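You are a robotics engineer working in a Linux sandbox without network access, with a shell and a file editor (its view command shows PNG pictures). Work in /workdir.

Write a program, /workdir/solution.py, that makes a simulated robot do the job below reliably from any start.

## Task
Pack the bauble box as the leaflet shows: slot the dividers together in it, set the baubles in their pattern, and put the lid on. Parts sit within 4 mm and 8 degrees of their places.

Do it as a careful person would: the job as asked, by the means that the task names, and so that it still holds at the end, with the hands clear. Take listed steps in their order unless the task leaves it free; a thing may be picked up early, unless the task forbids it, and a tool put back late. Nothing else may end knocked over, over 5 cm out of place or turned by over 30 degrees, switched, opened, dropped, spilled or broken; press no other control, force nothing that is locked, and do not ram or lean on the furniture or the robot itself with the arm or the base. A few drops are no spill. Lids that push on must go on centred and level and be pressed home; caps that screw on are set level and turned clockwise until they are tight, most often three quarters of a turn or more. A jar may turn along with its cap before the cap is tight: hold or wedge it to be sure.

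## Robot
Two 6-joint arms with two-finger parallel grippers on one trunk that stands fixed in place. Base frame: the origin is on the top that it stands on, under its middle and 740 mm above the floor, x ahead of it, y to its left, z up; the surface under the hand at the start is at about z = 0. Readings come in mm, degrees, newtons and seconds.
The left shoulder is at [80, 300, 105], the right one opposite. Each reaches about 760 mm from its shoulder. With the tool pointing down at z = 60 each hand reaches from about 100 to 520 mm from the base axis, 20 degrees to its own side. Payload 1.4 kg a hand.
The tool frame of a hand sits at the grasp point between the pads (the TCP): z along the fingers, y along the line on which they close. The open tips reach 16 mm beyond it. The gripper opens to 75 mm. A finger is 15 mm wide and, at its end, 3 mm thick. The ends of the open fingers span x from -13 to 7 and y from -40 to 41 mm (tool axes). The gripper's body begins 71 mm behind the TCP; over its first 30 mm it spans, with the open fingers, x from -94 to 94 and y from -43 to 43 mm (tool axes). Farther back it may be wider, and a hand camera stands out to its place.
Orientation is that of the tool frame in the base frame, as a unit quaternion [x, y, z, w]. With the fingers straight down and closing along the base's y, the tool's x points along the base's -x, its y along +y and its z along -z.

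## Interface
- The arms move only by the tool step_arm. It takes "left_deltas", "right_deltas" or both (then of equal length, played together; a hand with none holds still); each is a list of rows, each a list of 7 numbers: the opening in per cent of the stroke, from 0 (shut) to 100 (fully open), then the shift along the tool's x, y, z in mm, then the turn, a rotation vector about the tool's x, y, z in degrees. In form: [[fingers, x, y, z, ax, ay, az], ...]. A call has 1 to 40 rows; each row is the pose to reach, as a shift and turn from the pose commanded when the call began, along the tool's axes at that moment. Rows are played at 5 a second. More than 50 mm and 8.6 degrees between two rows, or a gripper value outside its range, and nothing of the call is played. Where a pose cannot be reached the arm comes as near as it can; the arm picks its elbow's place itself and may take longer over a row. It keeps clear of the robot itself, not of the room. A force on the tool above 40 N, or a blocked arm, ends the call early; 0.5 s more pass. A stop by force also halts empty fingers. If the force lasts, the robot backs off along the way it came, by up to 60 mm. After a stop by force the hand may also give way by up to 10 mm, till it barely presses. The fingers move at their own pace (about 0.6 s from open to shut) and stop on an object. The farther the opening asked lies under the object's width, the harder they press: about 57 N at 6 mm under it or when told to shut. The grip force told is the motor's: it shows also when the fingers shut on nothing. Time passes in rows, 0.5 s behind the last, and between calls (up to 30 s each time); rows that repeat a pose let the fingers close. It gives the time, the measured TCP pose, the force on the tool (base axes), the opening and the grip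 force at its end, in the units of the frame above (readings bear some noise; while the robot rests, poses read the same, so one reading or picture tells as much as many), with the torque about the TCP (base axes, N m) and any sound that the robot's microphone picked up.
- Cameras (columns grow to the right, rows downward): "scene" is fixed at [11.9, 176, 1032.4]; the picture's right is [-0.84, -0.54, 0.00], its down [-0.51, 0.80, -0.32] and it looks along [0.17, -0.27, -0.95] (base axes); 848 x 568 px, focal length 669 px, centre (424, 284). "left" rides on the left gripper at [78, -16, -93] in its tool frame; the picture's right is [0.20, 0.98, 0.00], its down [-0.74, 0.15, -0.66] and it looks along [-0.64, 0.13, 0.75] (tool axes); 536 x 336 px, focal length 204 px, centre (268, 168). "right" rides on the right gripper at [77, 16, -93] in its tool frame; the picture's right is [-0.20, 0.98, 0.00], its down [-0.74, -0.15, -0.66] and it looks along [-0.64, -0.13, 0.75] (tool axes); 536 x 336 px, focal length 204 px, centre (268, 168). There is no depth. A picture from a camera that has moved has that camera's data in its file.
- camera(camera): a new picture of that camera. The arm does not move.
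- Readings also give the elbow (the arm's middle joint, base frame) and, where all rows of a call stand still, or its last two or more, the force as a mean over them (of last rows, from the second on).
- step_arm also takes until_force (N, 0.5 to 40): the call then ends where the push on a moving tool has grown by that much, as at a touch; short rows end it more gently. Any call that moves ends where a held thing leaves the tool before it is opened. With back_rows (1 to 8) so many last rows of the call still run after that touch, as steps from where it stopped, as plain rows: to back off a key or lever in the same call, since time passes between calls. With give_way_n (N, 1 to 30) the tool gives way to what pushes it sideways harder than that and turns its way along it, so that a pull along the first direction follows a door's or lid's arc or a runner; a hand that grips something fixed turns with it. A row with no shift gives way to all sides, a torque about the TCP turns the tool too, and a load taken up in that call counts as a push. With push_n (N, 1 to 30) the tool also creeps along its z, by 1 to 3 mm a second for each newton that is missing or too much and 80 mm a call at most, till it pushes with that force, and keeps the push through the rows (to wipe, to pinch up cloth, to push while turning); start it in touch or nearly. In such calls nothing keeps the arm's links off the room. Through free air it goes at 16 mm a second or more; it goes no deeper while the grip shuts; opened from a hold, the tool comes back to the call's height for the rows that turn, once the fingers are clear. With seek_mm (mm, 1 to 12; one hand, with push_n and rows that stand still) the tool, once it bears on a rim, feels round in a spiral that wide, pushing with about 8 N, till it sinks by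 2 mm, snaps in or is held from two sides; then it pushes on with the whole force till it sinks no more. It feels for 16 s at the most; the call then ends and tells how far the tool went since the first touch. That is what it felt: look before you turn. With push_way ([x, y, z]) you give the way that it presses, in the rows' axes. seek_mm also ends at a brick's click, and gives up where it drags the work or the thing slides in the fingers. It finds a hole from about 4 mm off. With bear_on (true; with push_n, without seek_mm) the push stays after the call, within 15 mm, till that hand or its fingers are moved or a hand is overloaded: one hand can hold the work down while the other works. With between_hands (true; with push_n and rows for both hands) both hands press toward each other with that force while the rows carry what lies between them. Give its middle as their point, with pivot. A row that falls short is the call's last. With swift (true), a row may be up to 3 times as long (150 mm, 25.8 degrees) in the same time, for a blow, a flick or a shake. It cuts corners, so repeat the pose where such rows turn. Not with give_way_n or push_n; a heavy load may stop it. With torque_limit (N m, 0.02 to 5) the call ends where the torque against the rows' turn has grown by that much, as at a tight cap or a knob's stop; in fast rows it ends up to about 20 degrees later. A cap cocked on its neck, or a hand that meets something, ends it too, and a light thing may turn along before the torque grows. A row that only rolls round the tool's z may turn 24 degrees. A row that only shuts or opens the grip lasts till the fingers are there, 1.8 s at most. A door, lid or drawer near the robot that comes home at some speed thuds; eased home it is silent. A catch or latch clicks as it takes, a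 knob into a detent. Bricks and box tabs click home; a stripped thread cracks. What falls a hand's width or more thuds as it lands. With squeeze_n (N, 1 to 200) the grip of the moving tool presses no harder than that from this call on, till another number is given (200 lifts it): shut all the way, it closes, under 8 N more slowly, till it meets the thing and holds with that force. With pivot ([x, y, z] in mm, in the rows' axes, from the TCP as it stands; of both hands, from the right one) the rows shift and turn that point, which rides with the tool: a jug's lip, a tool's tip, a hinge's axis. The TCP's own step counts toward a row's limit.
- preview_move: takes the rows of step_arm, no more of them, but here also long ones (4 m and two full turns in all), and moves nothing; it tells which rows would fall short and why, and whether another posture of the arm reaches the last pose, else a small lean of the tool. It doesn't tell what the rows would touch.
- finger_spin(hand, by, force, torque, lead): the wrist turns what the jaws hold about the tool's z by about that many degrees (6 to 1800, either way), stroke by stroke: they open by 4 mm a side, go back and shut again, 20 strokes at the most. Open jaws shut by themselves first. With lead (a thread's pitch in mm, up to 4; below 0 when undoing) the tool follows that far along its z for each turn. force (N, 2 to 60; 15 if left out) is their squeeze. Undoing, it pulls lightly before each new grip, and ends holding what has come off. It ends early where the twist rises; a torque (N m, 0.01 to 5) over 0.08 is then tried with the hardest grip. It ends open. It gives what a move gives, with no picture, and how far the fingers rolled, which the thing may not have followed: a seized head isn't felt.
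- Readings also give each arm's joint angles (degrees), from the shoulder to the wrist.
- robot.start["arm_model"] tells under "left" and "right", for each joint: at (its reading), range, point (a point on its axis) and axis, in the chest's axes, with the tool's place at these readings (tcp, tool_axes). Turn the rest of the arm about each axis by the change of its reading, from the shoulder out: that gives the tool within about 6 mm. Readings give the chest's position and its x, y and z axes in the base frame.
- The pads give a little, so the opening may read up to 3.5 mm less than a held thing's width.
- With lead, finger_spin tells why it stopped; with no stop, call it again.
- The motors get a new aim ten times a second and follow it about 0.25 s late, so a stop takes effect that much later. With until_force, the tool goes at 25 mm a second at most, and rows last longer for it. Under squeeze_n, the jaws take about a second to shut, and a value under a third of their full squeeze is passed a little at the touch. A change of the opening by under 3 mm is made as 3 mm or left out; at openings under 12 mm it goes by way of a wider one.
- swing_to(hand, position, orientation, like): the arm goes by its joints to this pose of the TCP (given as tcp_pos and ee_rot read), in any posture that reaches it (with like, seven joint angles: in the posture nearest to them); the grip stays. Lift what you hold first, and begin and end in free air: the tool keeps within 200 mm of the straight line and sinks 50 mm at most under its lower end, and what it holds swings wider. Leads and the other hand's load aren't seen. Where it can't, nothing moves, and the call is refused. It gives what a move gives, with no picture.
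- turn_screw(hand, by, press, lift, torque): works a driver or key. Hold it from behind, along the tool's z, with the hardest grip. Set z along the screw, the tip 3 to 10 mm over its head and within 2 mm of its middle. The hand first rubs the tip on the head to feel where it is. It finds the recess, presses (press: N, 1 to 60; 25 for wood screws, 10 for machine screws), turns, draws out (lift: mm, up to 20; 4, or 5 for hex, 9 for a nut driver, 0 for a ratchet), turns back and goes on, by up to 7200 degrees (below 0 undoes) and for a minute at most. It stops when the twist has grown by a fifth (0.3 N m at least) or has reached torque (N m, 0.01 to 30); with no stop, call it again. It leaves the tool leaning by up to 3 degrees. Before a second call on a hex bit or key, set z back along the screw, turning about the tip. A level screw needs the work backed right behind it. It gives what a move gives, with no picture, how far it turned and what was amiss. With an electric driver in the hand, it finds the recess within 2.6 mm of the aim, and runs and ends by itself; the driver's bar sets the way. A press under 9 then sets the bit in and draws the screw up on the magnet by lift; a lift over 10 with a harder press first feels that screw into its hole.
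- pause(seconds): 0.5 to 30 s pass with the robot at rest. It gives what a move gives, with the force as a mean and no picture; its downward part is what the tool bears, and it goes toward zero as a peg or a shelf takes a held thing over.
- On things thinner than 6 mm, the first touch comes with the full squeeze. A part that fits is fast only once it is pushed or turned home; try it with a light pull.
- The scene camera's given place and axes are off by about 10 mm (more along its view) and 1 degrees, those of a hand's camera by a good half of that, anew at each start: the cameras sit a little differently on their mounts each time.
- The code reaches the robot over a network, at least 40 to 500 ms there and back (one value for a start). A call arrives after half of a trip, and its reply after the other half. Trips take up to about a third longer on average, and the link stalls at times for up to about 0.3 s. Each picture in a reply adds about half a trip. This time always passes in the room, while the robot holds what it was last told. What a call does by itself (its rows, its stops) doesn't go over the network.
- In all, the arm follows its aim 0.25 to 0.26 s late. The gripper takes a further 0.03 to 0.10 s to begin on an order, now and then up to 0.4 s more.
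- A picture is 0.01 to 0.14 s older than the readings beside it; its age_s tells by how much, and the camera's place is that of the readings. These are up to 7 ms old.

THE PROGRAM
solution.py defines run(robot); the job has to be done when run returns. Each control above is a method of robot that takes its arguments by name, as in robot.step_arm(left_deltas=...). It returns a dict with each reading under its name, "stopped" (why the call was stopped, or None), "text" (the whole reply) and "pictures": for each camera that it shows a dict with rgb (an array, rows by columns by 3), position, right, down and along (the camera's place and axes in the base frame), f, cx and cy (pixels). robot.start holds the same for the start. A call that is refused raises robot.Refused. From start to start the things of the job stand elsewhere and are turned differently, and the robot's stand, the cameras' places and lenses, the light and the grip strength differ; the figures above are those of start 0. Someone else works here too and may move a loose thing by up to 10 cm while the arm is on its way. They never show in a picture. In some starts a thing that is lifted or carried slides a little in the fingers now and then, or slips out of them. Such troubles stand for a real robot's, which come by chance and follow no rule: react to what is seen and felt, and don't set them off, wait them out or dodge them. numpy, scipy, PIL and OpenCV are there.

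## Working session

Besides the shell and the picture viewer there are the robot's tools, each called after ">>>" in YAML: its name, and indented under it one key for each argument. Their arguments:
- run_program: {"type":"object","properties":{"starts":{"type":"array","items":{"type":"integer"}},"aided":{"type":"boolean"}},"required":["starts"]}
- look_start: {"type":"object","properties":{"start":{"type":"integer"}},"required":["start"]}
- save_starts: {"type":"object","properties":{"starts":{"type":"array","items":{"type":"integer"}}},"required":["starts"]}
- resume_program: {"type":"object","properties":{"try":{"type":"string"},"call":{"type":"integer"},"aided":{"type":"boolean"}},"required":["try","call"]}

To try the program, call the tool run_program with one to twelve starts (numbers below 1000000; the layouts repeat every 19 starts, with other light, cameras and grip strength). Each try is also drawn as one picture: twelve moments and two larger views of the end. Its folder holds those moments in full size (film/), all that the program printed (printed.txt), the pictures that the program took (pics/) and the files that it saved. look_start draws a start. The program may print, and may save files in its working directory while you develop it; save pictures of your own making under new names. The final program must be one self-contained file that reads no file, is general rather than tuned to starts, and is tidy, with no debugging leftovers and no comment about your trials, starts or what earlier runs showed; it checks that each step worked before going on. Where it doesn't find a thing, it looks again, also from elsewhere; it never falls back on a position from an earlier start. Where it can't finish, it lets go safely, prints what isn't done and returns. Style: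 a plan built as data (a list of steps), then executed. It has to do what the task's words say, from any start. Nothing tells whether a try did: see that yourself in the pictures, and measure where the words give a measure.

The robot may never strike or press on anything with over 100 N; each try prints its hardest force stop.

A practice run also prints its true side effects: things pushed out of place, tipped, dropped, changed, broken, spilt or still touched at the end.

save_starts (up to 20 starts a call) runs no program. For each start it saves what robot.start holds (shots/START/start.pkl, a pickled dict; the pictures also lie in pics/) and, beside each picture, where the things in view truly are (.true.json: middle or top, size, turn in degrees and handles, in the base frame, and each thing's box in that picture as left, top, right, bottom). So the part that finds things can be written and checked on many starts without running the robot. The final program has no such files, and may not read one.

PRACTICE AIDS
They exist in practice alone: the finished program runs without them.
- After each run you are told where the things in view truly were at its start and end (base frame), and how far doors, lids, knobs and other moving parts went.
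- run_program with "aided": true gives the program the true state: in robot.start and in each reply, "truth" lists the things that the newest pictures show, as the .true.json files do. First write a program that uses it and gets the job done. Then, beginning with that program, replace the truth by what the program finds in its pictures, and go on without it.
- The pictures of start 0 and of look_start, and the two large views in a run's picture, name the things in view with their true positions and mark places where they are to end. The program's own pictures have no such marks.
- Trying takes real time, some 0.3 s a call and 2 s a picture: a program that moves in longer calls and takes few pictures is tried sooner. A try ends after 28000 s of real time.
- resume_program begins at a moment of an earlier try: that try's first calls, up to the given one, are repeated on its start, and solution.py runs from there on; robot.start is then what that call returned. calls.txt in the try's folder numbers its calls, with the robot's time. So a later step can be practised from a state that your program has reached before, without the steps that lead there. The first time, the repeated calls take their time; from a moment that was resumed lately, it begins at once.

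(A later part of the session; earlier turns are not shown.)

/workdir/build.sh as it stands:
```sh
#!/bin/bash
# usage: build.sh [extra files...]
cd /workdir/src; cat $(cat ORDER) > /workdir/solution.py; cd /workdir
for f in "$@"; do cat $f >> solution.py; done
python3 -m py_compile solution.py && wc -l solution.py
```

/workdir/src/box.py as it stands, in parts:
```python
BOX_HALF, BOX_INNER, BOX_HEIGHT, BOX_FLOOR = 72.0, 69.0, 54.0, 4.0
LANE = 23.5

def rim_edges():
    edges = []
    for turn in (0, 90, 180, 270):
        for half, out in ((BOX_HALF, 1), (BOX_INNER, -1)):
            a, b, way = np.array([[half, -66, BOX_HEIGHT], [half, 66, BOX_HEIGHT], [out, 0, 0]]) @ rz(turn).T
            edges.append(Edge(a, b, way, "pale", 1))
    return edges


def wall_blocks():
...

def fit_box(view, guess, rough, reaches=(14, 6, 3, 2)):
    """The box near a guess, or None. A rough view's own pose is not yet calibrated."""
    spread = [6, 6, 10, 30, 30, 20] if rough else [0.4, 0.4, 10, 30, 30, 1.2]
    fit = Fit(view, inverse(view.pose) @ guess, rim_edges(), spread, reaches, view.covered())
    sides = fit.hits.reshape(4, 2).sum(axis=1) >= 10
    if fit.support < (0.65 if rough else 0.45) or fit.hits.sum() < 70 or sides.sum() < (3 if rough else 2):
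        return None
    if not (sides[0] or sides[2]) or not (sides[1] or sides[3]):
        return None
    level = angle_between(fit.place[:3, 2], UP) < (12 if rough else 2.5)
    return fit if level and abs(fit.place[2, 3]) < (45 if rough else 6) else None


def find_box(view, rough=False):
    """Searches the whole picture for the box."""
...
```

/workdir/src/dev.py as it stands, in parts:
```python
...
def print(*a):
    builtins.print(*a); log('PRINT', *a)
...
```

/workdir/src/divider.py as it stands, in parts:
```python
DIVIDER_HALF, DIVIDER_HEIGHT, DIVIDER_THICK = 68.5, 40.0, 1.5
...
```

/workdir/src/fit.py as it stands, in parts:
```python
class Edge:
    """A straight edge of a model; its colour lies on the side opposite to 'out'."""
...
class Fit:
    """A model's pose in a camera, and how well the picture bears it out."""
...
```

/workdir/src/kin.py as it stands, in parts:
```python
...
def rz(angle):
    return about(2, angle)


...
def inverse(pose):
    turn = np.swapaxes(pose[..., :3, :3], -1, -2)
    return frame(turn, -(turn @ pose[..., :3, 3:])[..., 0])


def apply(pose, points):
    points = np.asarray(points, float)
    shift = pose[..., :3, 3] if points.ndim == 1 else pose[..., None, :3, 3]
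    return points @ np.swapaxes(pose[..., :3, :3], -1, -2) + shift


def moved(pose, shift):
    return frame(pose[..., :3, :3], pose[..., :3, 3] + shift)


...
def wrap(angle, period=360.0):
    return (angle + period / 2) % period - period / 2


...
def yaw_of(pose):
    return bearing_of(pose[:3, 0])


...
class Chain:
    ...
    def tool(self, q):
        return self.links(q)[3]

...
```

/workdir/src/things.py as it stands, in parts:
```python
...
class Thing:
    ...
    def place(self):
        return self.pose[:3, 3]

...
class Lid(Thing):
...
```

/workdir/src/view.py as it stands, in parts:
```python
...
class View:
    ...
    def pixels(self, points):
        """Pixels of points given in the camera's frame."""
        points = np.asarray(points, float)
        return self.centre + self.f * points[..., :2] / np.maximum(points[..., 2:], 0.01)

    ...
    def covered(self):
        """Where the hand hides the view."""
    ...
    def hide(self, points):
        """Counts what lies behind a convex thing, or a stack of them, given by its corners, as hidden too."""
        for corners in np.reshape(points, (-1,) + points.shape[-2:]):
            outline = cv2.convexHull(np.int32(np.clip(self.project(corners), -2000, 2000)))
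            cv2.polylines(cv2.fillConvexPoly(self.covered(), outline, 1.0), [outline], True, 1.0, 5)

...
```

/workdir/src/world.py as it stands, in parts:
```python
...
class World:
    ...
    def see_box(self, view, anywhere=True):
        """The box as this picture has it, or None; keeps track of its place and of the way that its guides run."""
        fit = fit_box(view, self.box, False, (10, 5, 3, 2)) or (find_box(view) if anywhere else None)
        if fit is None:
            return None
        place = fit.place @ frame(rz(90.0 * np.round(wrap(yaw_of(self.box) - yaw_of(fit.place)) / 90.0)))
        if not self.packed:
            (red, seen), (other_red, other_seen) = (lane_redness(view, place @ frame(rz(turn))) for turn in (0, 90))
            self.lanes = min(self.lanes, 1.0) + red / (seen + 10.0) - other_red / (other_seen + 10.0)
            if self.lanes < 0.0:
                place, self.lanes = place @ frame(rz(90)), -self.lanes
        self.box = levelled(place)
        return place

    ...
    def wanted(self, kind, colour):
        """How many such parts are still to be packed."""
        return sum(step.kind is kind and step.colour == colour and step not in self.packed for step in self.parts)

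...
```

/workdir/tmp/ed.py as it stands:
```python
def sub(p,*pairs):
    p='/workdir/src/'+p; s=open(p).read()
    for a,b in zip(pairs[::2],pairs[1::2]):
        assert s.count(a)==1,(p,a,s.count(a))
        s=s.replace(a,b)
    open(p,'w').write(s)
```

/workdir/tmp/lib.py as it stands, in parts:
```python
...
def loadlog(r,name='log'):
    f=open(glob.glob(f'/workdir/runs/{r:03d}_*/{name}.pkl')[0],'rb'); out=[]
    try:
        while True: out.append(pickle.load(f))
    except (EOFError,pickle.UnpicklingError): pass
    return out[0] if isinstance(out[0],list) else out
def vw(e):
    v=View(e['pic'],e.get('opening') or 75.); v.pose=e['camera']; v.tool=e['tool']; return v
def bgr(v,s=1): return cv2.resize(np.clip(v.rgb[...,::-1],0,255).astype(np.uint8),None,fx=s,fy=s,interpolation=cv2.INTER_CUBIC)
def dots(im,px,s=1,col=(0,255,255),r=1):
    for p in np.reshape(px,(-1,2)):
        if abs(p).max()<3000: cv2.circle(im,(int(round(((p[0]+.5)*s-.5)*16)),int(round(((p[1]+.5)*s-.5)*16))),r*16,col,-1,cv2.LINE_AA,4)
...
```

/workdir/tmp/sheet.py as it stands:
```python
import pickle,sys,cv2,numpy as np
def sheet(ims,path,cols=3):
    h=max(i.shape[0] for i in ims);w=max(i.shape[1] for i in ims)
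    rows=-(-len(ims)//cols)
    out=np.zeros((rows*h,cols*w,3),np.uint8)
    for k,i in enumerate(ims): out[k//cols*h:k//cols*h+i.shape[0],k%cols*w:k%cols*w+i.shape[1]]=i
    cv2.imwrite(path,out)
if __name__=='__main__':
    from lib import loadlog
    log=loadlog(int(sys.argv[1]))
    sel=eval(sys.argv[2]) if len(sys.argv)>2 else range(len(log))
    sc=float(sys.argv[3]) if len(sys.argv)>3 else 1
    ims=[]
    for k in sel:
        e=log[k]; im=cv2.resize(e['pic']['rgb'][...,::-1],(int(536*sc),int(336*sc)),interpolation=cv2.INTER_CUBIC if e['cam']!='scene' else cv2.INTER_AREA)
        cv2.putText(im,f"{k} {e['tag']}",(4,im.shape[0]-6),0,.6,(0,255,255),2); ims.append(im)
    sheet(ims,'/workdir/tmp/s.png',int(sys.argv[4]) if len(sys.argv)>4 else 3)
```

View /workdir/tmp/s.png

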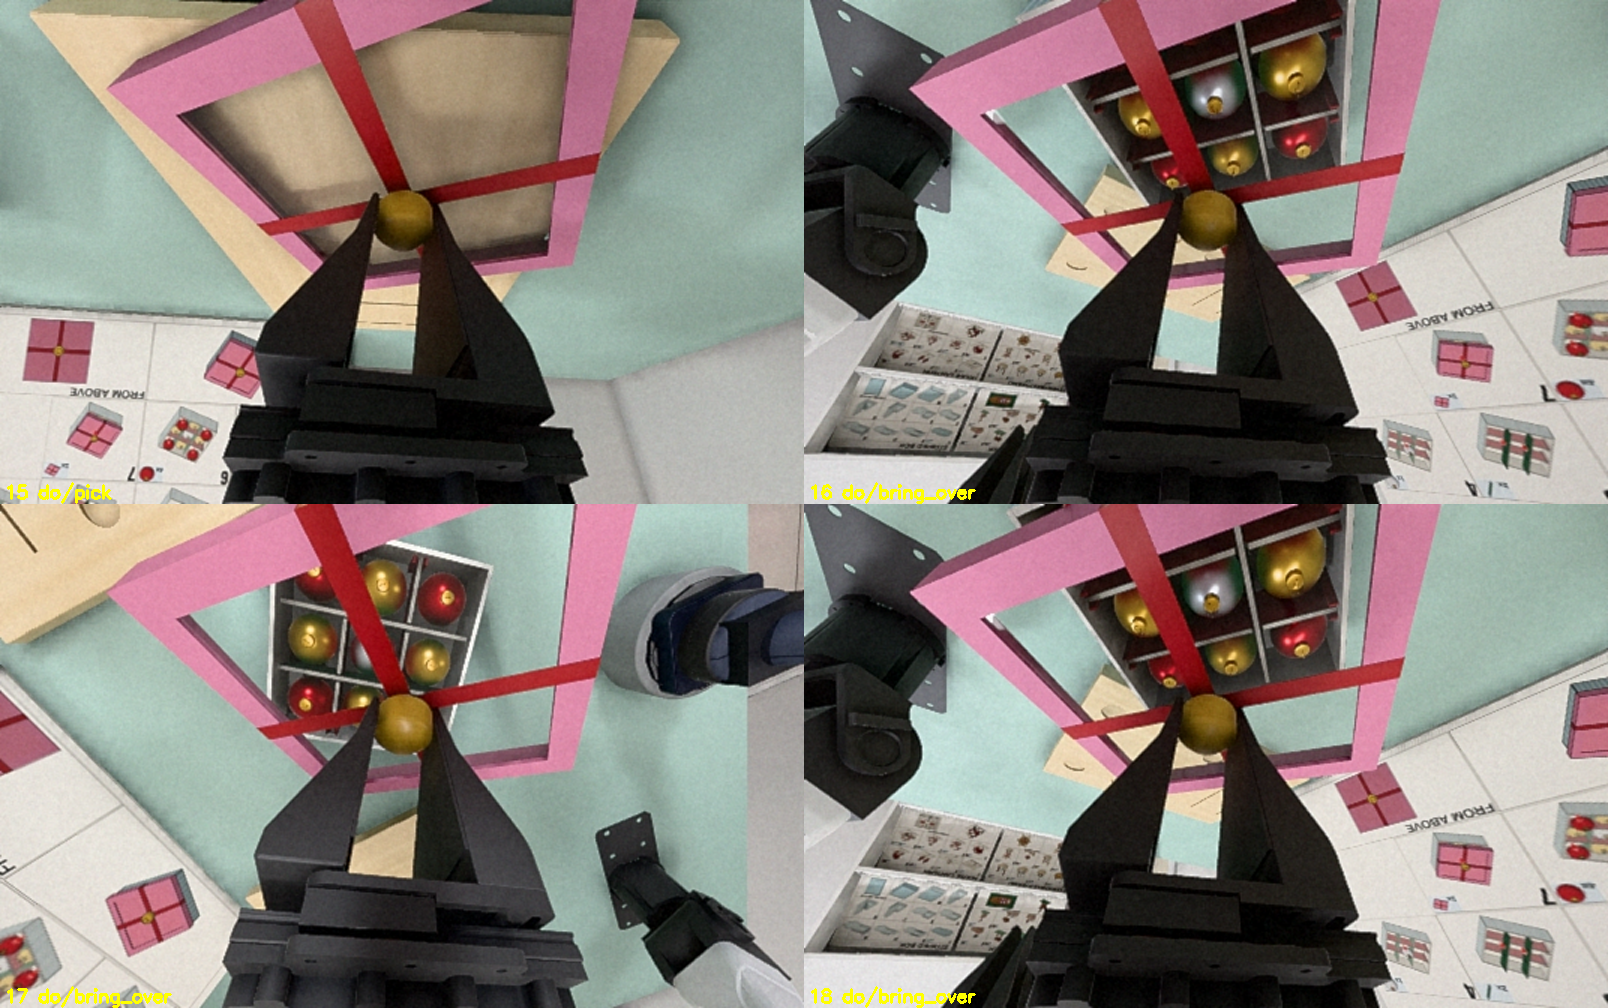

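```bash
cd /workdir; cat src/fit.py src/divider.py
```

```text
class Edge:
    """A straight edge of a model; its colour lies on the side opposite to 'out'."""

    def __init__(self, a, b, out, colour, brighter, weight=1.0, spacing=3.0):
        self.a, self.b, self.out = np.array(a, float), np.array(b, float), np.array(out, float)
        self.colour, self.brighter, self.weight, self.spacing = colour, brighter, weight, spacing


def shadowed(points, eye, blocks):
    """Which points are hidden from the eye by blocks given as (low corner, high corner)."""
    if not len(blocks):
        return np.zeros(len(points), bool)
    blocks = np.asarray(blocks, float)
    way = (points - eye)[:, None, :]
    way = np.where(np.abs(way) < 1e-6, 1e-6, way)
    first, second = (blocks[:, 0] + 0.15 - eye) / way, (blocks[:, 1] - 0.15 - eye) / way
    enter, leave = np.minimum(first, second).max(axis=2), np.maximum(first, second).min(axis=2)
    return ((enter < leave) & (enter < 1.0) & (leave > 0.0)).any(axis=1)


def edge_samples(view, pose, edge, blocks=(), covered=None):
    """Model points along an edge that are in sight, with their pixels and outward normals."""
    ends = apply(pose, [edge.a, edge.b])
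    if ends[:, 2].max() < 25.0:
        return None
    length = np.linalg.norm(np.diff(view.pixels(np.c_[ends[:, :2], np.maximum(ends[:, 2], 25.0)]), axis=0))
    count = int(np.clip(length / edge.spacing, 2, 60))
    points = edge.a + np.outer((np.arange(count) + 0.5) / count, edge.b - edge.a)
    seen = apply(pose, points)
    pixels = view.pixels(seen)
    keep = (seen[:, 2] > 25.0) & view.inside(pixels) & ~shadowed(points, inverse(pose)[:3, 3], blocks)
    if covered is not None:
        keep &= sample(covered, pixels) < 0.3
    if keep.sum() < 2 or length < 3.0:
        return None
    points, pixels = points[keep], pixels[keep]
    along = unit(pixels[-1] - pixels[0])
    normal = np.array([-along[1], along[0]])
    outward = view.pixels(apply(pose, points[len(points) // 2] + 0.1 * edge.out)) - pixels[len(points) // 2]
    return points, pixels, normal * (1.0 if normal @ outward > 0 else -1.0)


def edge_response(view, edge, pixels, normal, reach):
    """Strength of the wanted edge at each offset along the normal."""
    offsets = np.arange(-reach - 1.5, reach + 1.51, 0.5)
    spots = pixels[:, None, :] + offsets[None, :, None] * normal
    along = np.array([normal[1], -normal[0]])
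    image = view.rosy if edge.colour == "pink" else view.grey
    grey = sum(sample(image, spots + k * along) for k in (-1.0, 0.0, 1.0)) / 3.0
    step = (grey[:, 1:-5] + grey[:, 2:-4] - grey[:, 4:-2] - grey[:, 5:-1]) / (2.0 * view.level)
    step = step * edge.brighter if edge.brighter else np.abs(step)
    shade = sample(view.shade(edge.colour), spots)
    gate = np.maximum(shade[:, :-6], shade[:, 1:-5])
    gate = cv2.dilate(gate, np.ones((1, 3), np.uint8))
    gate = gate * view.inside(spots[:, 3:-3], 1.0)
    return offsets[3:-3], step, gate


def match_edges(view, pose, edges, reach, blocks=(), covered=None, whole=False):
    """Finds the edges in the picture: rows of model point, normal, target offset, weight and edge number."""
    rows, looked = [], np.zeros(len(edges))
    for number, edge in enumerate(edges):
        found = edge_samples(view, pose, edge, blocks, covered)
        if found is None:
            continue
        points, pixels, normal = found
        looked[number] = len(points)
        offsets, step, gate = edge_response(view, edge, pixels, normal, reach)
        score = np.maximum(step, 0.0) * gate
        index = np.arange(len(points))
        if whole and len(points) >= 6:
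            ends = np.arange(0, len(offsets), 2)
            share = np.linalg.norm(pixels - pixels[0], axis=1) / np.linalg.norm(pixels[-1] - pixels[0])
            path = np.rint(ends[:, None, None] * (1 - share) + ends[None, :, None] * share).astype(int)
            total = np.minimum(cv2.dilate(score, np.ones((1, 3), np.uint8)), 0.2)[index, path].sum(axis=2)
            total *= 1.0 - 0.15 * (offsets[ends, None] ** 2 + offsets[None, ends] ** 2) / reach ** 2
            line = path[np.unravel_index(np.argmax(total), total.shape)]
            score = score * (np.abs(np.arange(len(offsets)) - line[:, None]) <= 3)
        best = np.argmax(np.sqrt(score) * (1.0 - 0.5 * (offsets / reach) ** 2), axis=1)
        best = np.clip(best, 1, len(offsets) - 2)
        for _ in range(2):
            best = np.clip(best + np.argmax(step[index[:, None], best[:, None] + [-1, 0, 1]], axis=1) - 1,
                           1, len(offsets) - 2)
        before, peak, after = (step[index, best + k] for k in (-1, 0, 1))
        good = (score[index, best] > 0.03) & (peak >= before) & (peak >= after)
        shift = offsets[best] + 0.25 * (after - before) / np.maximum(2 * peak - before - after, 1e-6)
        weight = edge.weight * np.minimum(score[index, best] / 0.1, 1.0)
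        rows.append(np.c_[points, np.tile(normal, (len(points), 1)), pixels @ normal + shift, weight,
                          np.full(len(points), number)][good])
    return (np.vstack(rows) if rows else np.zeros((0, 8))), looked


def misses(view, pose, rows):
    return np.sum(view.pixels(apply(pose, rows[:, :3])) * rows[:, 3:5], axis=1) - rows[:, 5]


def solve_pose(view, pose, rows, prior, spread, scale):
    """Robust least squares for the model's pose in the camera; also gives its covariance."""
    stiff = np.diag(1.0 / np.asarray(spread, float) ** 2)
    total = stiff
    for tolerance in (4 * scale, 2 * scale, scale, scale, scale):
        miss = misses(view, pose, rows)
        seen = apply(pose, rows[:, :3])
        slope = np.c_[rows[:, 3:5], -np.sum(rows[:, 3:5] * seen[:, :2], axis=1) / seen[:, 2]]
        slope = (slope * view.f / seen[:, 2:]) @ pose[:3, :3]
        jacobian = np.c_[np.radians(np.cross(rows[:, :3], slope)), slope]
        weight = 2.0 * rows[:, 6] / (1.0 + (miss / tolerance) ** 2) ** 2
        total = jacobian.T @ (jacobian * weight[:, None]) + stiff
        pose = pose @ twist(-np.linalg.solve(total, jacobian.T @ (weight * miss) + stiff @ offset_from(prior, pose)))
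    return pose, np.linalg.inv(total)


class Fit:
    """A model's pose in a camera, and how well the picture bears it out."""

    def __init__(self, view, pose, edges, spread, reaches, covered=None, blocks=(), prior=None):
        prior = pose if prior is None else prior
        for reach in reaches:
            wanted = edges(pose) if callable(edges) else edges
            rows, looked = match_edges(view, pose, wanted, reach, blocks, covered, whole=reach > 3)
            pose, self.covariance = solve_pose(view, pose, rows, prior, spread, 0.5 + 0.12 * reach)
        self.view, self.pose, self.rows, self.looked = view, pose, rows, looked
        self.good = np.abs(misses(view, pose, rows)) < 0.9
        self.hits = np.bincount(rows[self.good, 7].astype(int), minlength=len(looked))
        self.support = self.hits.sum() / max(looked.sum(), 1.0)
        self.place = view.pose @ pose


DIVIDER_HALF, DIVIDER_HEIGHT, DIVIDER_THICK = 68.5, 40.0, 1.5
BOARD_TOP, GROOVE_FLOOR = 16.0, 6.0


def divider_edges(colour, low):
    """The outline of the face toward the camera, down to the given height, as a function of the pose."""
    def edges(pose):
        eye = inverse(pose)[:3, 3]
        y, found = DIVIDER_THICK * np.sign(eye[1]), []
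        whole = [(-DIVIDER_HALF + 3, DIVIDER_HALF - 3)]
        parts = [(-DIVIDER_HALF + 3, -LANE - 5), (-LANE + 5, LANE - 5), (LANE + 5, DIVIDER_HALF - 3)]
        for side in (-1, 1):
            ends = [[side * DIVIDER_HALF, y, z] for z in (low + 3.5, DIVIDER_HEIGHT - 2)]
            found.append(Edge(*ends, [side, 0, 0], colour, -1, spacing=1.5))
        for z, out, spans in ((DIVIDER_HEIGHT, 1, parts if colour == "red" else whole),
                              (low, -1, whole if colour == "red" else parts)):
            found += [Edge([a, y, z], [b, y, z], [0, 0, out], colour, -1) for a, b in spans]
        return found

    return edges


def fit_standing_divider(view, guess, colour, reaches=(8, 4, 2), spread=12.0):
    """A divider that stands in its groove near the guess, or None."""
    fit = Fit(view, inverse(view.pose) @ guess, divider_edges(colour, BOARD_TOP - GROOVE_FLOOR),
              [1.0, 0.4, spread / 2, spread, spread, 1.0], reaches, view.covered())
    upright = angle_between(fit.place[:3, 2], UP) < 6 and abs(fit.place[2, 3] - GROOVE_FLOOR) < 4
    return fit if upright and fit.support > 0.5 and fit.hits.sum() > 25 and fit.hits[:2].max() >= 2 else None


def find_dividers(view, colour, allowed):
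    """All standing dividers of a colour that show most of a face, with at least one end."""
    (low, low_sight), (high, high_sight) = (view.from_above(view.shade(colour), z) for z in (21.0, 41.0))
    ridge = np.prod([cv2.dilate(part, np.ones((2, 2), np.uint8)) for part in (low, high)], axis=0) * allowed
    if (ridge > 0.3).sum() < 20:
        return []
    window = tuple(slice(max(cells.min() - 20, 0), cells.max() + 21) for cells in np.nonzero(ridge > 0.3))
    evidence = np.float32((ridge - 0.3) * low_sight * high_sight)[window]
    spots = CELL * np.stack(np.meshgrid(*[np.arange(-28, 29)] * 2, indexing="ij"), axis=2)
    yaws, scores, places = np.arange(0.0, 180.0, 3.0), [], MAP[window]
    for yaw in yaws:
        along, across = np.moveaxis(np.abs(spots @ rz(yaw)[:2, :2]), 2, 0)
        line = np.maximum(1 - across / CELL, 0.0) * ((along < DIVIDER_HALF) * 2.0 - (along < DIVIDER_HALF + 15))
        line = np.float32(line / line[line > 0].sum())
        scores.append(cv2.filter2D(evidence, -1, line, borderType=cv2.BORDER_CONSTANT))
    best, turns, found = np.max(scores, axis=0), np.argmax(scores, axis=0), []
    for _ in range(5):
        cell = np.unravel_index(np.argmax(best), best.shape)
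        if best[cell] < 0.25:
            break
        guess = flat_pose(*places[cell], GROOVE_FLOOR, yaws[turns[cell]])
        best[(np.abs((places - places[cell]) @ guess[:2, :2]) < [110, 20]).all(axis=2)] = 0.0
        fit = fit_standing_divider(view, guess, colour)
        if fit is not None and fit.support > 0.75 and fit.hits[:2].max() >= 4 and (fit.hits >= fit.looked / 3).all():
            found.append(fit)
    return found


def fit_held_divider(view, in_hand, colour, spread, reaches=(6, 3, 2)):
    """The held divider in the tool frame, starting from where it was, or None if it isn't seen there."""
    to_camera = inverse(view.pose) @ view.tool
    fit = Fit(view, to_camera @ in_hand, divider_edges(colour, 0.0), spread, reaches, view.covered())
    return (inverse(to_camera) @ fit.pose, fit) if fit.support > 0.45 and fit.hits[:2].max() >= 2 else (None, fit)
```

```bash
cd /workdir; cat src/bauble.py; cat tmp/t55.py
```

```text
BALL, CAP_MIDDLE, CAP_RIMS = 18.0, 21.5, ((23.5, 4.5, 2.4), (18.0, 5.0, 1.6))
ON_TABLE, IN_DIMPLE, IN_BOX = 18.0, 30.0, 22.0
LOOKS = {"silver": 18.8, "gold": 18.5, "red": 18.3}


class Sphere:
    """A ball's outline fitted in a picture. Its centre comes from the outline's size, weighed against a known height."""

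    def __init__(self, view, guess, colour, reach=0.4, height=None, hidden=None):
        self.view, self.colour, radius = view, colour, LOOKS[colour]
        seen = apply(inverse(view.pose), guess)
        way, size = unit(seen), radius / np.sqrt(max(seen @ seen - radius ** 2, 1.0))
        ring = rz(np.arange(0.0, 360.0, 6.0))[:, :2, 0]
        for span in (reach, 0.12):
            axes = turn_onto(way)
            pixel = way[2] ** 1.5 / (view.f * size)
            span = max(span, 2.5 * pixel)
            steps = np.linspace(1 - span, 1 + span, 2 * int(span / max(0.5 * pixel, 0.012)) + 1)
            strength, sight = self.edges(axes, size, ring, steps, pixel)
            if hidden is not None:
                sight = sight & ~hidden(guess + (radius + 0.5) * ring @ (view.pose[:3, :3] @ axes).T[:2])
                strength = strength * sight[:, None]
            shift, grown, on_edge = self.circle(strength, ring, steps, span, pixel)
            way, size = unit(axes @ np.r_[size * shift, 1.0]), size * grown
        self.sight, self.support = sight.mean(), on_edge.sum() / max(sight.sum(), 1)
        self.ray, distance = view.pose[:3, :3] @ way, radius * np.sqrt(1 + size ** -2.0)
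        self.doubt = distance * np.hypot(0.25 * pixel, 0.006) / max(self.sight * self.support, 0.1)
        self.free = view.pose[:3, 3] + distance * self.ray
        self.centre = self.free if height is None else self.at_height(height)
        inner = np.c_[size * np.vstack([0.45 * ring, 0.75 * ring]), np.ones(2 * len(ring))]
        pixels = view.pixels(inner @ turn_onto(way).T)
        clear = view.clear(pixels)
        self.filled = sample(view.shade(colour), pixels)[clear].sum() / max(clear.sum(), 30)

    def edges(self, axes, size, ring, steps, pixel):
        """Strength of the outline along each spoke, and which spokes are in sight."""
        def spots(radii):
            flat = size * ring[:, None, :] * radii[None, :, None]
            return self.view.pixels(np.concatenate([flat, np.ones_like(flat[..., :1])], axis=2) @ axes.T)

        view, inner, outer = self.view, spots(steps - 0.8 * pixel), spots(steps + 0.8 * pixel)
        change = (sample(view.soft, outer) - sample(view.soft, inner)) / view.level
        mirror = self.colour == "silver"
        strength = np.linalg.norm(change - (0.2 if mirror else 0.7) * change.mean(axis=2, keepdims=True), axis=2)
        shade = view.shade(self.colour)
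        within, beyond = sample(shade, spots(steps - 2.5 * pixel)), sample(shade, spots(steps + 2.5 * pixel))
        strength *= 1.0 - 0.7 * beyond if mirror else (1.0 + within - beyond) * (0.3 + 0.7 * np.minimum(2 * within, 1.0))
        sight = view.clear(outer)
        return strength * sight, sight[:, len(steps) // 2]

    @staticmethod
    def circle(strength, ring, steps, span, pixel):
        """The circle that runs along most edges: its shift and size, and the spokes that bear it out."""
        index, pitch = np.arange(len(ring)), steps[1] - steps[0]
        tries = grid(*[np.linspace(-0.75, 0.75, 11) * span] * 2, np.linspace(-0.4, 0.4, 7) * span).T
        basis = np.c_[ring, np.ones(len(ring))]
        width = 2 * int(0.075 * span / pitch) + 1
        votes = cv2.dilate(np.minimum(strength, 0.2).astype(np.float32), np.ones((1, width), np.uint8))
        spots = np.rint((tries @ basis.T + span) / pitch).astype(int)
        total = (votes[index, np.clip(spots, 0, len(steps) - 1)] * (spots >= 0) * (spots < len(steps))).sum(axis=1)
        best = tries[np.argmax(total * (1 - 0.1 * np.sum(tries ** 2, axis=1) / span ** 2))]
        for window in (max(0.2 * span, 1.5 * pixel), 1.5 * pixel, 1.2 * pixel):
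            near = np.abs(steps - 1 - (basis @ best)[:, None]) <= window + pitch
            peak = np.clip(np.argmax(strength * near, axis=1), 1, len(steps) - 2)
            before, top, after = (strength[index, peak + k] for k in (-1, 0, 1))
            found = steps[peak] - 1 + 0.5 * pitch * np.clip((after - before) / (2 * top - before - after + 1e-6), -1, 1)
            good = (top > 0.04) & (top >= before) & (top >= after)
            for _ in range(3):
                weight = good * np.minimum(top, 0.2) / (1 + ((found - basis @ best) / (0.5 * window)) ** 2) ** 2
                best = best + np.linalg.solve(basis.T @ (basis * weight[:, None]) + 0.01 * np.eye(3),
                                              basis.T @ (weight * (found - basis @ best)))
        return best[:2], 1 + best[2], good & (np.abs(found - basis @ best) < max(0.7 * pixel, 0.025))

    def at_height(self, z, doubt=1.0):
        along = (z - self.free[2]) / min(self.ray[2], -0.05)
        return self.free + self.ray * along * self.doubt ** 2 / (self.doubt ** 2 + (doubt / self.ray[2]) ** 2)

    def sound(self, low=ON_TABLE, high=IN_DIMPLE):
        """Whether this looks like a bauble that rests between these heights."""
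        slack = 4.0 + 3.0 * self.doubt * abs(self.ray[2])
        return (self.sight > 0.45 and self.support > 0.55 and self.filled > 0.5
                and low - slack < self.free[2] < high + slack)


def find_spheres(view, colour, allowed=None):
    """All baubles of a colour in a picture, within the allowed cells of the map."""
    laid, sight = view.from_above(view.shade(colour), 24.0)
    distance = CELL * np.hypot(*np.meshgrid(*[np.arange(-12, 13)] * 2))
    disc, ring = np.float32(distance < 15), np.float32(np.abs(distance - 31) < 4)
    score = cv2.filter2D(laid, -1, disc / disc.sum() - 0.7 * ring / ring.sum())
    score, found = score if allowed is None else score * allowed, []
    for _ in range(16):
        cell = np.unravel_index(np.argmax(score), score.shape)
        if score[cell] < 0.38:
            break
        score[np.linalg.norm(MAP - MAP[cell], axis=2) < 22] = 0.0
        sphere = Sphere(view, np.r_[MAP[cell], 24.0], colour)
        if sphere.sound() and all(angle_between(sphere.ray, other.ray) > 1.5 for other in found):
            found.append(sphere)
    return found


def cap_axes(count=6000):
    """Evenly spread ways that the cap of a resting bauble can point."""
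    z = np.linspace(1.0, -0.58, count)
    return rz(137.508 * np.arange(count))[:, :, 0] * np.sqrt(1 - z ** 2)[:, None] + z[:, None] * UP


CAP_AXES = cap_axes()


def blurred(image, width):
    return cv2.GaussianBlur(np.float32(image), (0, 0), width)


def fine_detail(light, where):
    """How much sharp detail that runs in no one direction lies around each pixel; highlights and edges have little."""
    sharp = blurred(light, 1.0)
    for _ in range(2):
        sharp = sharp - blurred(sharp, 1.7)
    down, right = np.gradient(sharp)
    mean, directed = blurred((down ** 2 + right ** 2) * where, 5.0), (down + 1j * right) ** 2 * where
    return np.sqrt(np.maximum(mean - 1.1 * np.hypot(blurred(directed.real, 5.0), blurred(directed.imag, 5.0)), 0.0))


def cap_evidence(sphere, reach=34.0):
    """How much the picture speaks for a cap at each of CAP_AXES: by its colour or detail, and by its two rims."""
    view, seen = sphere.view, apply(inverse(sphere.view.pose), sphere.centre)
    distance, axes = np.linalg.norm(seen), turn_onto(seen)
    spots = np.stack(np.meshgrid(*[np.arange(-34.0, 34.1, 0.5)] * 2), axis=2)
    pixels = view.pixels(np.dstack([spots, np.full(spots.shape[:2], distance)]) @ axes.T)
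    sight = cv2.erode(np.float32(view.clear(pixels)), np.ones((7, 7), np.uint8)) * (np.linalg.norm(spots, axis=2) < reach)
    beyond = np.linalg.norm(spots, axis=2) - LOOKS[sphere.colour]
    yellow, warm = -sample(view.blue, pixels), sample(view.warm, pixels)
    light, golden = np.log(sample(view.grey, pixels) + 20.0), ramp(-warm, -0.8, -0.55) * ramp(warm, -0.2, -0.05)
    if sphere.colour == "gold":
        detail = fine_detail(light, sight * ramp(yellow, 0.25, 0.45) * golden)
        front = 1.3 * (detail / max(detail[beyond < 7.0].max(), 0.007)) ** 2 - 0.3 * blurred(sight, 6.0)
        back = front * ramp(beyond, -3.0, 1.0)
    else:
        inner = ramp(yellow, *((0.15, 0.35) if sphere.colour == "red" else (0.25, 0.5))) * golden
        ground = np.percentile(yellow[np.abs(beyond - 10.0) < 3.0], 70)
        outer = ramp(yellow - max(ground, 0.1), 0.1, 0.35) * golden * (beyond > 1.0)
        lone = 1.0 - ramp(cv2.filter2D(np.float32(outer * (beyond > 9.5)), -1, disc(24)), 0.03, 0.12)
        outer = (1.6 * outer * lone - 0.15 * (beyond > 1.0)) * sight
        front, back = (cv2.filter2D(np.float32(part), -1, disc(12))
                       for part in (outer + (1.7 * inner - 0.6) * sight * (beyond <= 1.0), outer))

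    def at(image, points):
        return sample(np.float32(image), (points[..., :2] * distance / (distance + points[..., 2:]) + 34.0) * 2.0)

    ways = CAP_AXES @ view.pose[:3, :3] @ axes
    facing = ramp(-ways[:, 2], -0.25, 0.15)
    evidence = facing * at(front, CAP_MIDDLE * ways) + (1.0 - facing) * at(back, CAP_MIDDLE * ways)
    across = unit(np.cross(ways, [0.0, 1.0, 0.001]))
    ring = rz(np.arange(0.0, 360.0, 18.0))[:, :2, 0] @ np.stack([across, np.cross(ways, across)], axis=1)
    along = np.exp(2j * np.angle(np.cross(ways[:, None], ring) @ [1, 1j, 0]))
    down, right = np.gradient(blurred(light, 0.7) - blurred(light, 3.0))
    runs = (down - 1j * right) ** 2 / (down ** 2 + right ** 2 + 0.02 ** 2) * sight
    rims = sum(weight * (at(blurred(part(runs), 0.8), height * ways[:, None] + radius * ring) * part(along)).mean(axis=1)
               for height, radius, weight in CAP_RIMS for part in (np.real, np.imag))
    return evidence + rims * ramp(-ways[:, 2], 0.3, 0.6) * ramp(evidence, 0.0, 0.4)


def disc(radius):
    shape = cv2.getStructuringElement(cv2.MORPH_ELLIPSE, (2 * radius + 1,) * 2).astype(np.float32)
    return shape / shape.sum()


def best_axis(evidence):
    top = evidence.max()
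    near = CAP_AXES @ CAP_AXES[np.argmax(evidence)] > 0.9
    return unit(np.maximum(evidence - top + 0.1 * max(top, 0.1), 0.0) * near @ CAP_AXES)


DIMPLE = 14.0


def empty_dimple(view, guess):
    """The centre of a bauble in the dimple near the guess, if that is seen and is empty; else None."""
    spots = guess[:2] + np.stack(np.meshgrid(*[np.arange(-30.0, 31.0)] * 2, indexing="ij"), axis=2)
    pixels = view.project(np.dstack([spots, np.full(spots.shape[:2], BOARD_TOP)]))
    light = cv2.GaussianBlur(np.log(sample(view.grey, pixels) + 20.0), (0, 0), 0.8)
    wood = np.float32(sample(view.shade("wood"), pixels) * view.clear(pixels))
    slope = np.gradient(light)[0] + 1j * np.gradient(light)[1]
    doubled = slope ** 2 / (np.abs(slope) ** 2 + 0.012 ** 2)
    offsets = np.arange(-17, 18)[:, None] + 1j * np.arange(-17, 18)
    ring = np.maximum(1.0 - np.abs(np.abs(offsets) - DIMPLE) / 1.8, 0.0)
    ring = ring / ring.sum() * np.exp(2j * np.angle(offsets))
    score = sum(cv2.filter2D(np.float32(part(doubled)), -1, np.float32(part(ring))) for part in (np.real, np.imag))
    score *= (cv2.filter2D(wood, -1, disc(17)) > 0.8) & (np.linalg.norm(spots - guess[:2], axis=2) < 6)
    return np.r_[spots[score == score.max()][0], IN_DIMPLE] if score.max() > 0.22 else None


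def occupant(view, centre, hidden):
    """The colour of the bauble in a cell of the box, if the picture shows one there."""
    pixels = view.project(centre + grid(range(-9, 10, 2), range(-9, 10, 2), (0,)).T)
    sight = view.clear(pixels) & ~hidden(view.on_plane(pixels, BOX_FLOOR + 0.5))
    if sight.mean() < 0.8:
        return None
    for colour in ("red", "gold"):
        if sample(view.shade(colour), pixels)[sight].mean() > 0.5:
            return colour
    steep = angle_between(view.pose[:3, 3] - centre, UP) < 22.0
    return "silver" if steep and np.log(sample(view.top, pixels)[sight] + 10.0).std() > 0.22 else None
from lib import *
import lib
L=loadlog(16); ims=[]
for col in ('pale','plain'):
  for i in (84,85,86,87,88,89,93):
    e=L[i]; v=vw(e); v.hide(apply(v.tool@e['held'][1],Lid.CORNERS))
    E=rim_edges()
    for x in E: x.colour=col
    fit=Fit(v,inverse(v.pose)@moved(e['box'],[3,-3,0]),E,[0.4,0.4,10,30,30,1.2],(10,5,3,2),v.covered())
    lid=fit_lid(v,v.tool@e['held'][1],(6,6,6,5,5,5))
    print(col,i,f'z {v.tool[2,3]:.0f}',fit.place[:3,3],round(yaw_of(fit.place),1),round(fit.support,2),fit.hits,fit.looked, np.sqrt(np.diag(fit.covariance))[2:], lid and lid.support)
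    if col=='plain' and i<86:
        im=bgr(v,1.3); dots(im,v.pixels(apply(fit.pose,fit.rows[fit.good,:3])),1.3); ims.append(im)
print([t for t in L[85]['truth'] if t['name']=='bauble box'])
cv2.imwrite('s.png',np.hstack(ims))
```

```bash
cd /workdir/tmp; cat > t56.py <<'E'
from lib import *
def top_edges(w):
    edges=[]
    for turn in (0,90,180,270):
        for half,out in ((LANE+1.5,1),(LANE-1.5,-1)):
            a,b,way=np.array([[half,-66,44],[half,66,44],[out,0,0]])@rz(turn).T
            edges.append(Edge(a,b,way,'pale',1,w))
    return edges
ims=[]
for run,idx in ((16,[84,85,86,87,88,89,93]),(18,[16,17,18,19,20,26,27])):
  L=loadlog(run)
  for i in idx:
    e=L[i]; v=vw(e); v.hide(apply(v.tool@e['held'][1],Lid.CORNERS))
    T=[t for t in e['truth'] if t['name']=='bauble box']
    if T: B=T[0]
    for E in (rim_edges(), rim_edges()+top_edges(0.5)):
        fit=Fit(v,inverse(v.pose)@moved(e['box'],[3,-3,0]),E,[0.4,0.4,10,30,30,1.2],(10,5,3,2),v.covered(),wall_blocks() if len(E)>8 else ())
        lid=[t for t in e['truth'] if 'lid' in t['name']]
        le=apply(v.tool@e['held'][1],[0,0,21])-lid[0]['centre']
        print(run,i,f'z {v.tool[2,3]:.0f}',fit.place[:3,3]+[0,0,27]-B['centre'],'lid',le,round(wrap(yaw_of(fit.place)-B['yaw'],90),1),round(fit.support,2),fit.hits,fit.looked.astype(int))
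    if i in (85,86,16,17):
        im=bgr(v,1.5); dots(im,v.pixels(apply(fit.pose,fit.rows[fit.good,:3])),1.5); ims.append(im)
sheet(ims,'s.png',2)
E
python3 t56.py
```

```text
16 84 z 107 [ 3.61 -2.9   0.  ] lid [ 0.44  1.01 -0.08] -0.6 0.0 [0 0 0 0 0 0 0 0] [0 0 0 0 0 0 0 0]
16 84 z 107 [ 0.84  0.61 -1.73] lid [ 0.44  1.01 -0.08] -0.8 0.74 [ 0  0  0  0  0 26  0  2 30 30 34 32  1  0  0 18] [ 0  0  0  0  0 26  4  3 30 30 50 48 11  0  0 33]
16 85 z 140 [ 0.02  1.29 -0.76] lid [-0.21  1.29  0.38] -0.7 0.98 [ 4 10 38 35  0  0 12 14] [ 6 10 38 35  0  0 12 14]
16 85 z 140 [-0.02  1.15 -0.94] lid [-0.21  1.29  0.38] -0.7 0.88 [ 5 10 38 35  0  0 12 14 32 34 27 25 26 28 16 11] [ 7 10 38 35  0  0 12 14 36 37 33 30 26 28 25 23]
16 86 z 109 [3.65 0.24 0.  ] lid [1.62 1.23 1.05] -0.6 0.48 [ 0  0  0  0  3 27  0  4] [ 0  0  0  0 23 27 15  6]
16 86 z 109 [ 1.5   0.24 -1.72] lid [1.62 1.23 1.05] -0.9 0.69 [ 0  0  0  0  3 27  0  0 31 30 35 34  0  0 19 18] [ 0  0  0  0 24 27  5  3 32 31 50 49  0  0 32 33]
16 87 z 143 [-0.04  0.91 -0.6 ] lid [0.47 0.46 0.21] -0.6 0.97 [ 4  5 40 36  0  0 12 14] [ 8  5 40 36  0  0 12 14]
16 87 z 143 [-0.13  0.78 -0.92] lid [0.47 0.46 0.21] -0.8 0.89 [ 4  5 39 36  0  0 12 14 34 34 26 23 26 28 11  8] [ 8  5 39 36  0  0 12 14 35 35 32 29 26 28 21 17]
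16 88 z 106 [ 2.88 -2.16 -0.  ] lid [1.35 1.21 0.14] -0.6 0.0 [0 0 0 0 0 0 0 0] [0 0 0 0 0 0 0 0]
16 88 z 106 [ 1.66  0.78 -1.36] lid [1.35 1.21 0.14] -0.8 0.74 [ 0  0  0  0  0 25  0  0 29 29 33 31  1  0  0  0] [ 0  0  0  0  0 25  0  0 29 29 50 48 18  0  0  0]
16 89 z 142 [-0.22  1.3  -0.93] lid [-0.07  0.43  0.31] -0.7 0.98 [ 6  5 37 34  0  0 14 16] [ 8  5 37 34  0  0 14 16]
16 89 z 142 [-0.33  1.2  -1.15] lid [-0.07  0.43  0.31] -0.8 0.93 [ 6  5 37 34  0  0 14 16 34 35 30 27 27 29 12  7] [ 9  5 37 34  0  0 14 16 34 35 35 32 27 29 17 11]
16 93 z 143 [ 0.13  0.73 -0.31] lid [0.61 0.8  0.85] -0.6 0.98 [ 4  4 39 36  0  0 14 16] [ 6  4 39 36  0  0 14 16]
16 93 z 143 [ 0.09  0.66 -0.59] lid [0.61 0.8  0.85] -0.6 0.92 [ 4  4 38 35  0  0 14 16 33 34 29 26 27 30 15  7] [ 6  4 38 35  0  0 14 16 35 36 33 31 27 30 20 14]
18 16 z 139 [ 2.61 -1.17  0.12] lid [-0.41  1.28  1.39] -0.6 0.98 [ 0 37  0  0 28 30  0  0] [ 0 37  0  0 30 30  0  0]
18 16 z 139 [-0.6   1.26  0.19] lid [-0.41  1.28  1.39] -0.6 0.74 [ 0 37  6  0 30 32  0  0 28 32 32 30  0  0 17 10] [ 0 37  6  0 32 32  0  0 37 38 45 45  0  0 35 35]
18 17 z 172 [-0.28  1.15 -0.39] lid [-0.24  0.9   0.9 ] -0.3 1.0 [ 0  2 25 24 20 21 16 18] [ 0  2 25 24 20 21 16 18]
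18 17 z 172 [-0.36  1.13 -0.55] lid [-0.24  0.9   0.9 ] -0.3 0.93 [ 0  2 25 24 20 21 16 18 12 11 19 18 28 28 18 16] [ 0  2 25 24 20 21 16 18 18 19 20 19 29 29 20 18]
18 18 z 139 [ 3.28 -1.06 -0.44] lid [-0.37  0.88  0.52] -0.6 0.92 [ 0 37  0  0 29 32  0  0] [ 0 37  6  0 32 32  0  0]
18 18 z 139 [-0.19  1.53 -0.4 ] lid [-0.37  0.88  0.52] -0.5 0.69 [ 0 37  0  4 30 32  0  0 18 16 34 30  0  0 22 18] [ 0 37  0  4 33 32  0  0 39 39 47 45  0  0 36 37]
18 19 z 172 [-0.77  0.98 -0.5 ] lid [-1.05  0.48  0.76] -0.3 1.0 [ 0  2 24 24 19 21 15 17] [ 0  2 24 24 19 21 15 17]
18 19 z 172 [-0.84  0.97 -0.66] lid [-1.05  0.48  0.76] -0.3 0.94 [ 0  2 24 24 19 21 15 17 13 11 19 18 29 29 17 16] [ 0  2 24 24 19 21 15 17 18 19 20 19 29 29 19 18]
18 20 z 139 [ 3.01 -0.98 -0.28] lid [-0.09  1.24  0.88] -0.5 0.95 [ 0 14  0  0 26 30  0  0] [ 0 14  0  0 30 30  0  0]
18 20 z 139 [-0.32  1.13 -0.66] lid [-0.09  1.24  0.88] -0.6 0.82 [ 0 25  2  0 27 32  0  0 38 38 30 29  0  0 23 25] [ 0 25  2  0 32 32  0  0 38 38 46 45  0  0 36 36]
18 26 z 139 [ 2.92 -1.33 -0.34] lid [0.1 0.7 0.2] -0.4 0.96 [ 0 37  0  0 27 31  0  0] [ 0 37  0  0 31 31  0  0]
18 26 z 139 [-0.29  1.08 -0.26] lid [0.1 0.7 0.2] -0.4 0.71 [ 0 37  2  0 28 32  0  0 28 25 30 30  0  0 19 13] [ 0 37  2  0 32 32  0  0 39 38 46 45  0  0 36 37]
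18 27 z 175 [-0.32  0.32 -0.06] lid [-0.39  0.68  0.55] -0.4 1.0 [ 2  2 25 23 19 21 15 16] [ 2  2 25 23 19 21 15 16]
18 27 z 175 [-0.39  0.32 -0.2 ] lid [-0.39  0.68  0.55] -0.3 0.95 [ 2  2 25 23 19 21 16 17 15 15 17 16 29 29 18 17] [ 2  2 25 23 19 21 16 17 18 20 19 18 29 29 20 19]
```

View /workdir/tmp/s.png

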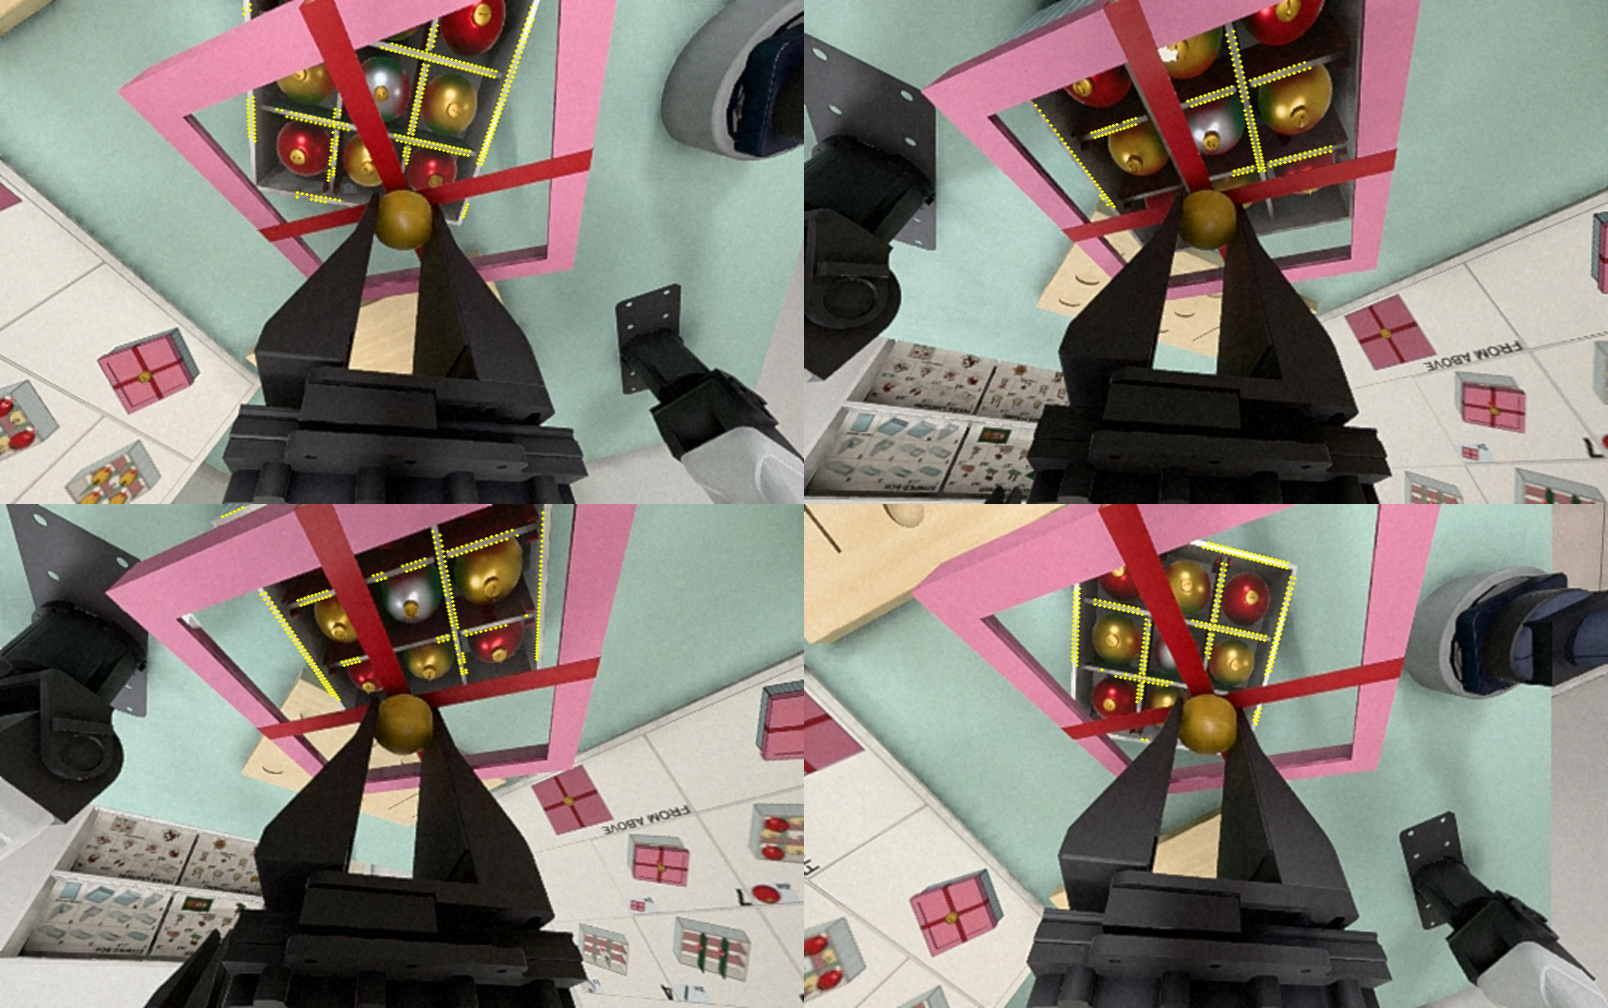

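```bash
cd /workdir/tmp; python3 - <<'E'
from ed import sub
sub('box.py', '''def rim_edges():
    edges = []
    for turn in (0, 90, 180, 270):
        for half, out in ((BOX_HALF, 1), (BOX_INNER, -1)):
            a, b, way = np.array([[half, -66, BOX_HEIGHT], [half, 66, BOX_HEIGHT], [out, 0, 0]]) @ rz(turn).T
            edges.append(Edge(a, b, way, "pale", 1))
    return edges
''', '''def top_edges(middle, height, weight):
    """Both edges of the pale tops of four walls that stand so far from the box's middle."""
    edges = []
    for turn in (0, 90, 180, 270):
        for out in (1, -1):
            x = middle + 1.5 * out
            edges.append(Edge(*np.array([[x, -66, height], [x, 66, height], [out, 0, 0]]) @ rz(turn).T, "pale", 1, weight))
    return edges
''', '''def fit_box(view, guess, rough, reaches=(14, 6, 3, 2)):
    """The box near a guess, or None. A rough view's own pose is not yet calibrated."""
''', '''def fit_box(view, guess, rough, reaches, divided=False):
    """The box near a guess, or None. A rough view's own pose is not yet calibrated."""
    edges = top_edges(BOX_HALF - 1.5, BOX_HEIGHT, 1.0) + (top_edges(LANE, BOX_FLOOR + DIVIDER_HEIGHT, 0.5) if divided else [])
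''', '''    fit = Fit(view, inverse(view.pose) @ guess, rim_edges(), spread, reaches, view.covered())
    sides = fit.hits.reshape(4, 2).sum(axis=1) >= 10
    if fit.support < (0.65 if rough else 0.45) or fit.hits.sum() < 70 or sides.sum() < (3 if rough else 2):
        return None
    if not (sides[0] or sides[2]) or not (sides[1] or sides[3]):
        return None
''', '''    fit = Fit(view, inverse(view.pose) @ guess, edges, spread, reaches, view.covered(), wall_blocks() if divided else ())
    sides = fit.hits.reshape(-1, 4, 2).sum(axis=2) >= 10
    if fit.support < (0.65 if rough else 0.55 if divided else 0.45) or fit.hits.sum() < 70:
        return None
    if sides[0].sum() < (3 if rough else 1) or not sides[:, 0::2].any() or not sides[:, 1::2].any():
        return None
''')
sub('world.py', '''        fit = fit_box(view, self.box, False, (10, 5, 3, 2)) or (find_box(view) if anywhere else None)
''', '''        fit = fit_box(view, self.box, False, (10, 5, 3, 2), True) if self.wanted(Divider, "green") == 0 else None
        fit = fit or fit_box(view, self.box, False, (10, 5, 3, 2)) or (find_box(view) if anywhere else None)
''')
E
grep -n "rim_edges\|fit_box" ../src/*.py; cd ..; ./build.sh src/dev.py
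```

```text
../src/box.py:52:def fit_box(view, guess, rough, reaches, divided=False):
../src/box.py:72:            fits.append(fit_box(view, moved(square, -BOX_HEIGHT * UP), rough, (18, 8, 3, 2)))
../src/world.py:143:        fit = fit_box(view, self.box, False, (10, 5, 3, 2), True) if self.wanted(Divider, "green") == 0 else None
../src/world.py:144:        fit = fit or fit_box(view, self.box, False, (10, 5, 3, 2)) or (find_box(view) if anywhere else None)
2289 solution.py
```

>>> resume_program:
  try: "016_start0"
  call: 339
  aided: true

```text
start 0: the program ran to its end; ended at 708 s after 61 calls; force stops 0; side effects: none; picture: runs/019_start0/film.png
truly, at the start (base frame, mm): bauble box middle [242.0, -104.0, 27.0], turned 54.0 degrees; red divider middle [421.0, 176.0, 26.0], turned -87.0 degrees; red divider middle [469.0, 178.0, 26.0], turned -87.0 degrees; green divider middle [419.0, -330.0, 26.0], turned -91.0 degrees; green divider middle [467.0, -331.0, 26.0], turned -91.0 degrees; silver bauble middle [171.0, -332.0, 21.0], turned 88.0 degrees; gold bauble middle [131.0, -252.0, 21.0], turned -92.0 degrees; gold bauble middle [182.0, -399.0, 21.0], turned -113.0 degrees; gold bauble middle [360.0, -393.0, 33.0], turned -91.0 degrees; gold bauble middle [301.0, -264.0, 33.0], turned -91.0 degrees; red bauble middle [299.0, -328.0, 33.0], turned -91.0 degrees; red bauble middle [363.0, -265.0, 33.0], turned -91.0 degrees; red bauble middle [298.0, -392.0, 33.0], turned -91.0 degrees; red bauble middle [361.0, -329.0, 33.0], turned -91.0 degrees; window lid middle [267.0, 188.0, 37.0], turned -67.0 degrees; parts board middle [347.0, -329.0, 8.0], turned -91.0 degrees
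truly, at the end (base frame, mm): bauble box middle [239.0, -101.0, 27.0], turned 53.0 degrees; red divider middle [257.0, -115.0, 24.0], turned -127.0 degrees; red divider middle [220.0, -87.0, 24.0], turned -127.0 degrees; green divider middle [224.0, -120.0, 24.0], turned -37.0 degrees; green divider middle [252.0, -83.0, 24.0], turned -37.0 degrees; silver bauble middle [238.0, -100.0, 25.0], turned 175.0 degrees; gold bauble middle [201.0, -73.0, 25.0], turned -50.0 degrees; gold bauble middle [211.0, -139.0, 25.0], turned -10.0 degrees; gold bauble middle [277.0, -130.0, 25.0], turned -67.0 degrees; gold bauble middle [266.0, -64.0, 25.0], turned -60.0 degrees; red bauble middle [173.0, -112.0, 25.0], turned -30.0 degrees; red bauble middle [228.0, -36.0, 25.0], turned -48.0 degrees; red bauble middle [304.0, -90.0, 25.0], turned -28.0 degrees; red bauble middle [249.0, -167.0, 25.0], turned -58.0 degrees; window lid middle [238.0, -101.0, 58.0], turned -127.0 degrees; parts board middle [347.0, -329.0, 8.0], turned -91.0 degrees
not done: []
end t 708.4 pics 18
```

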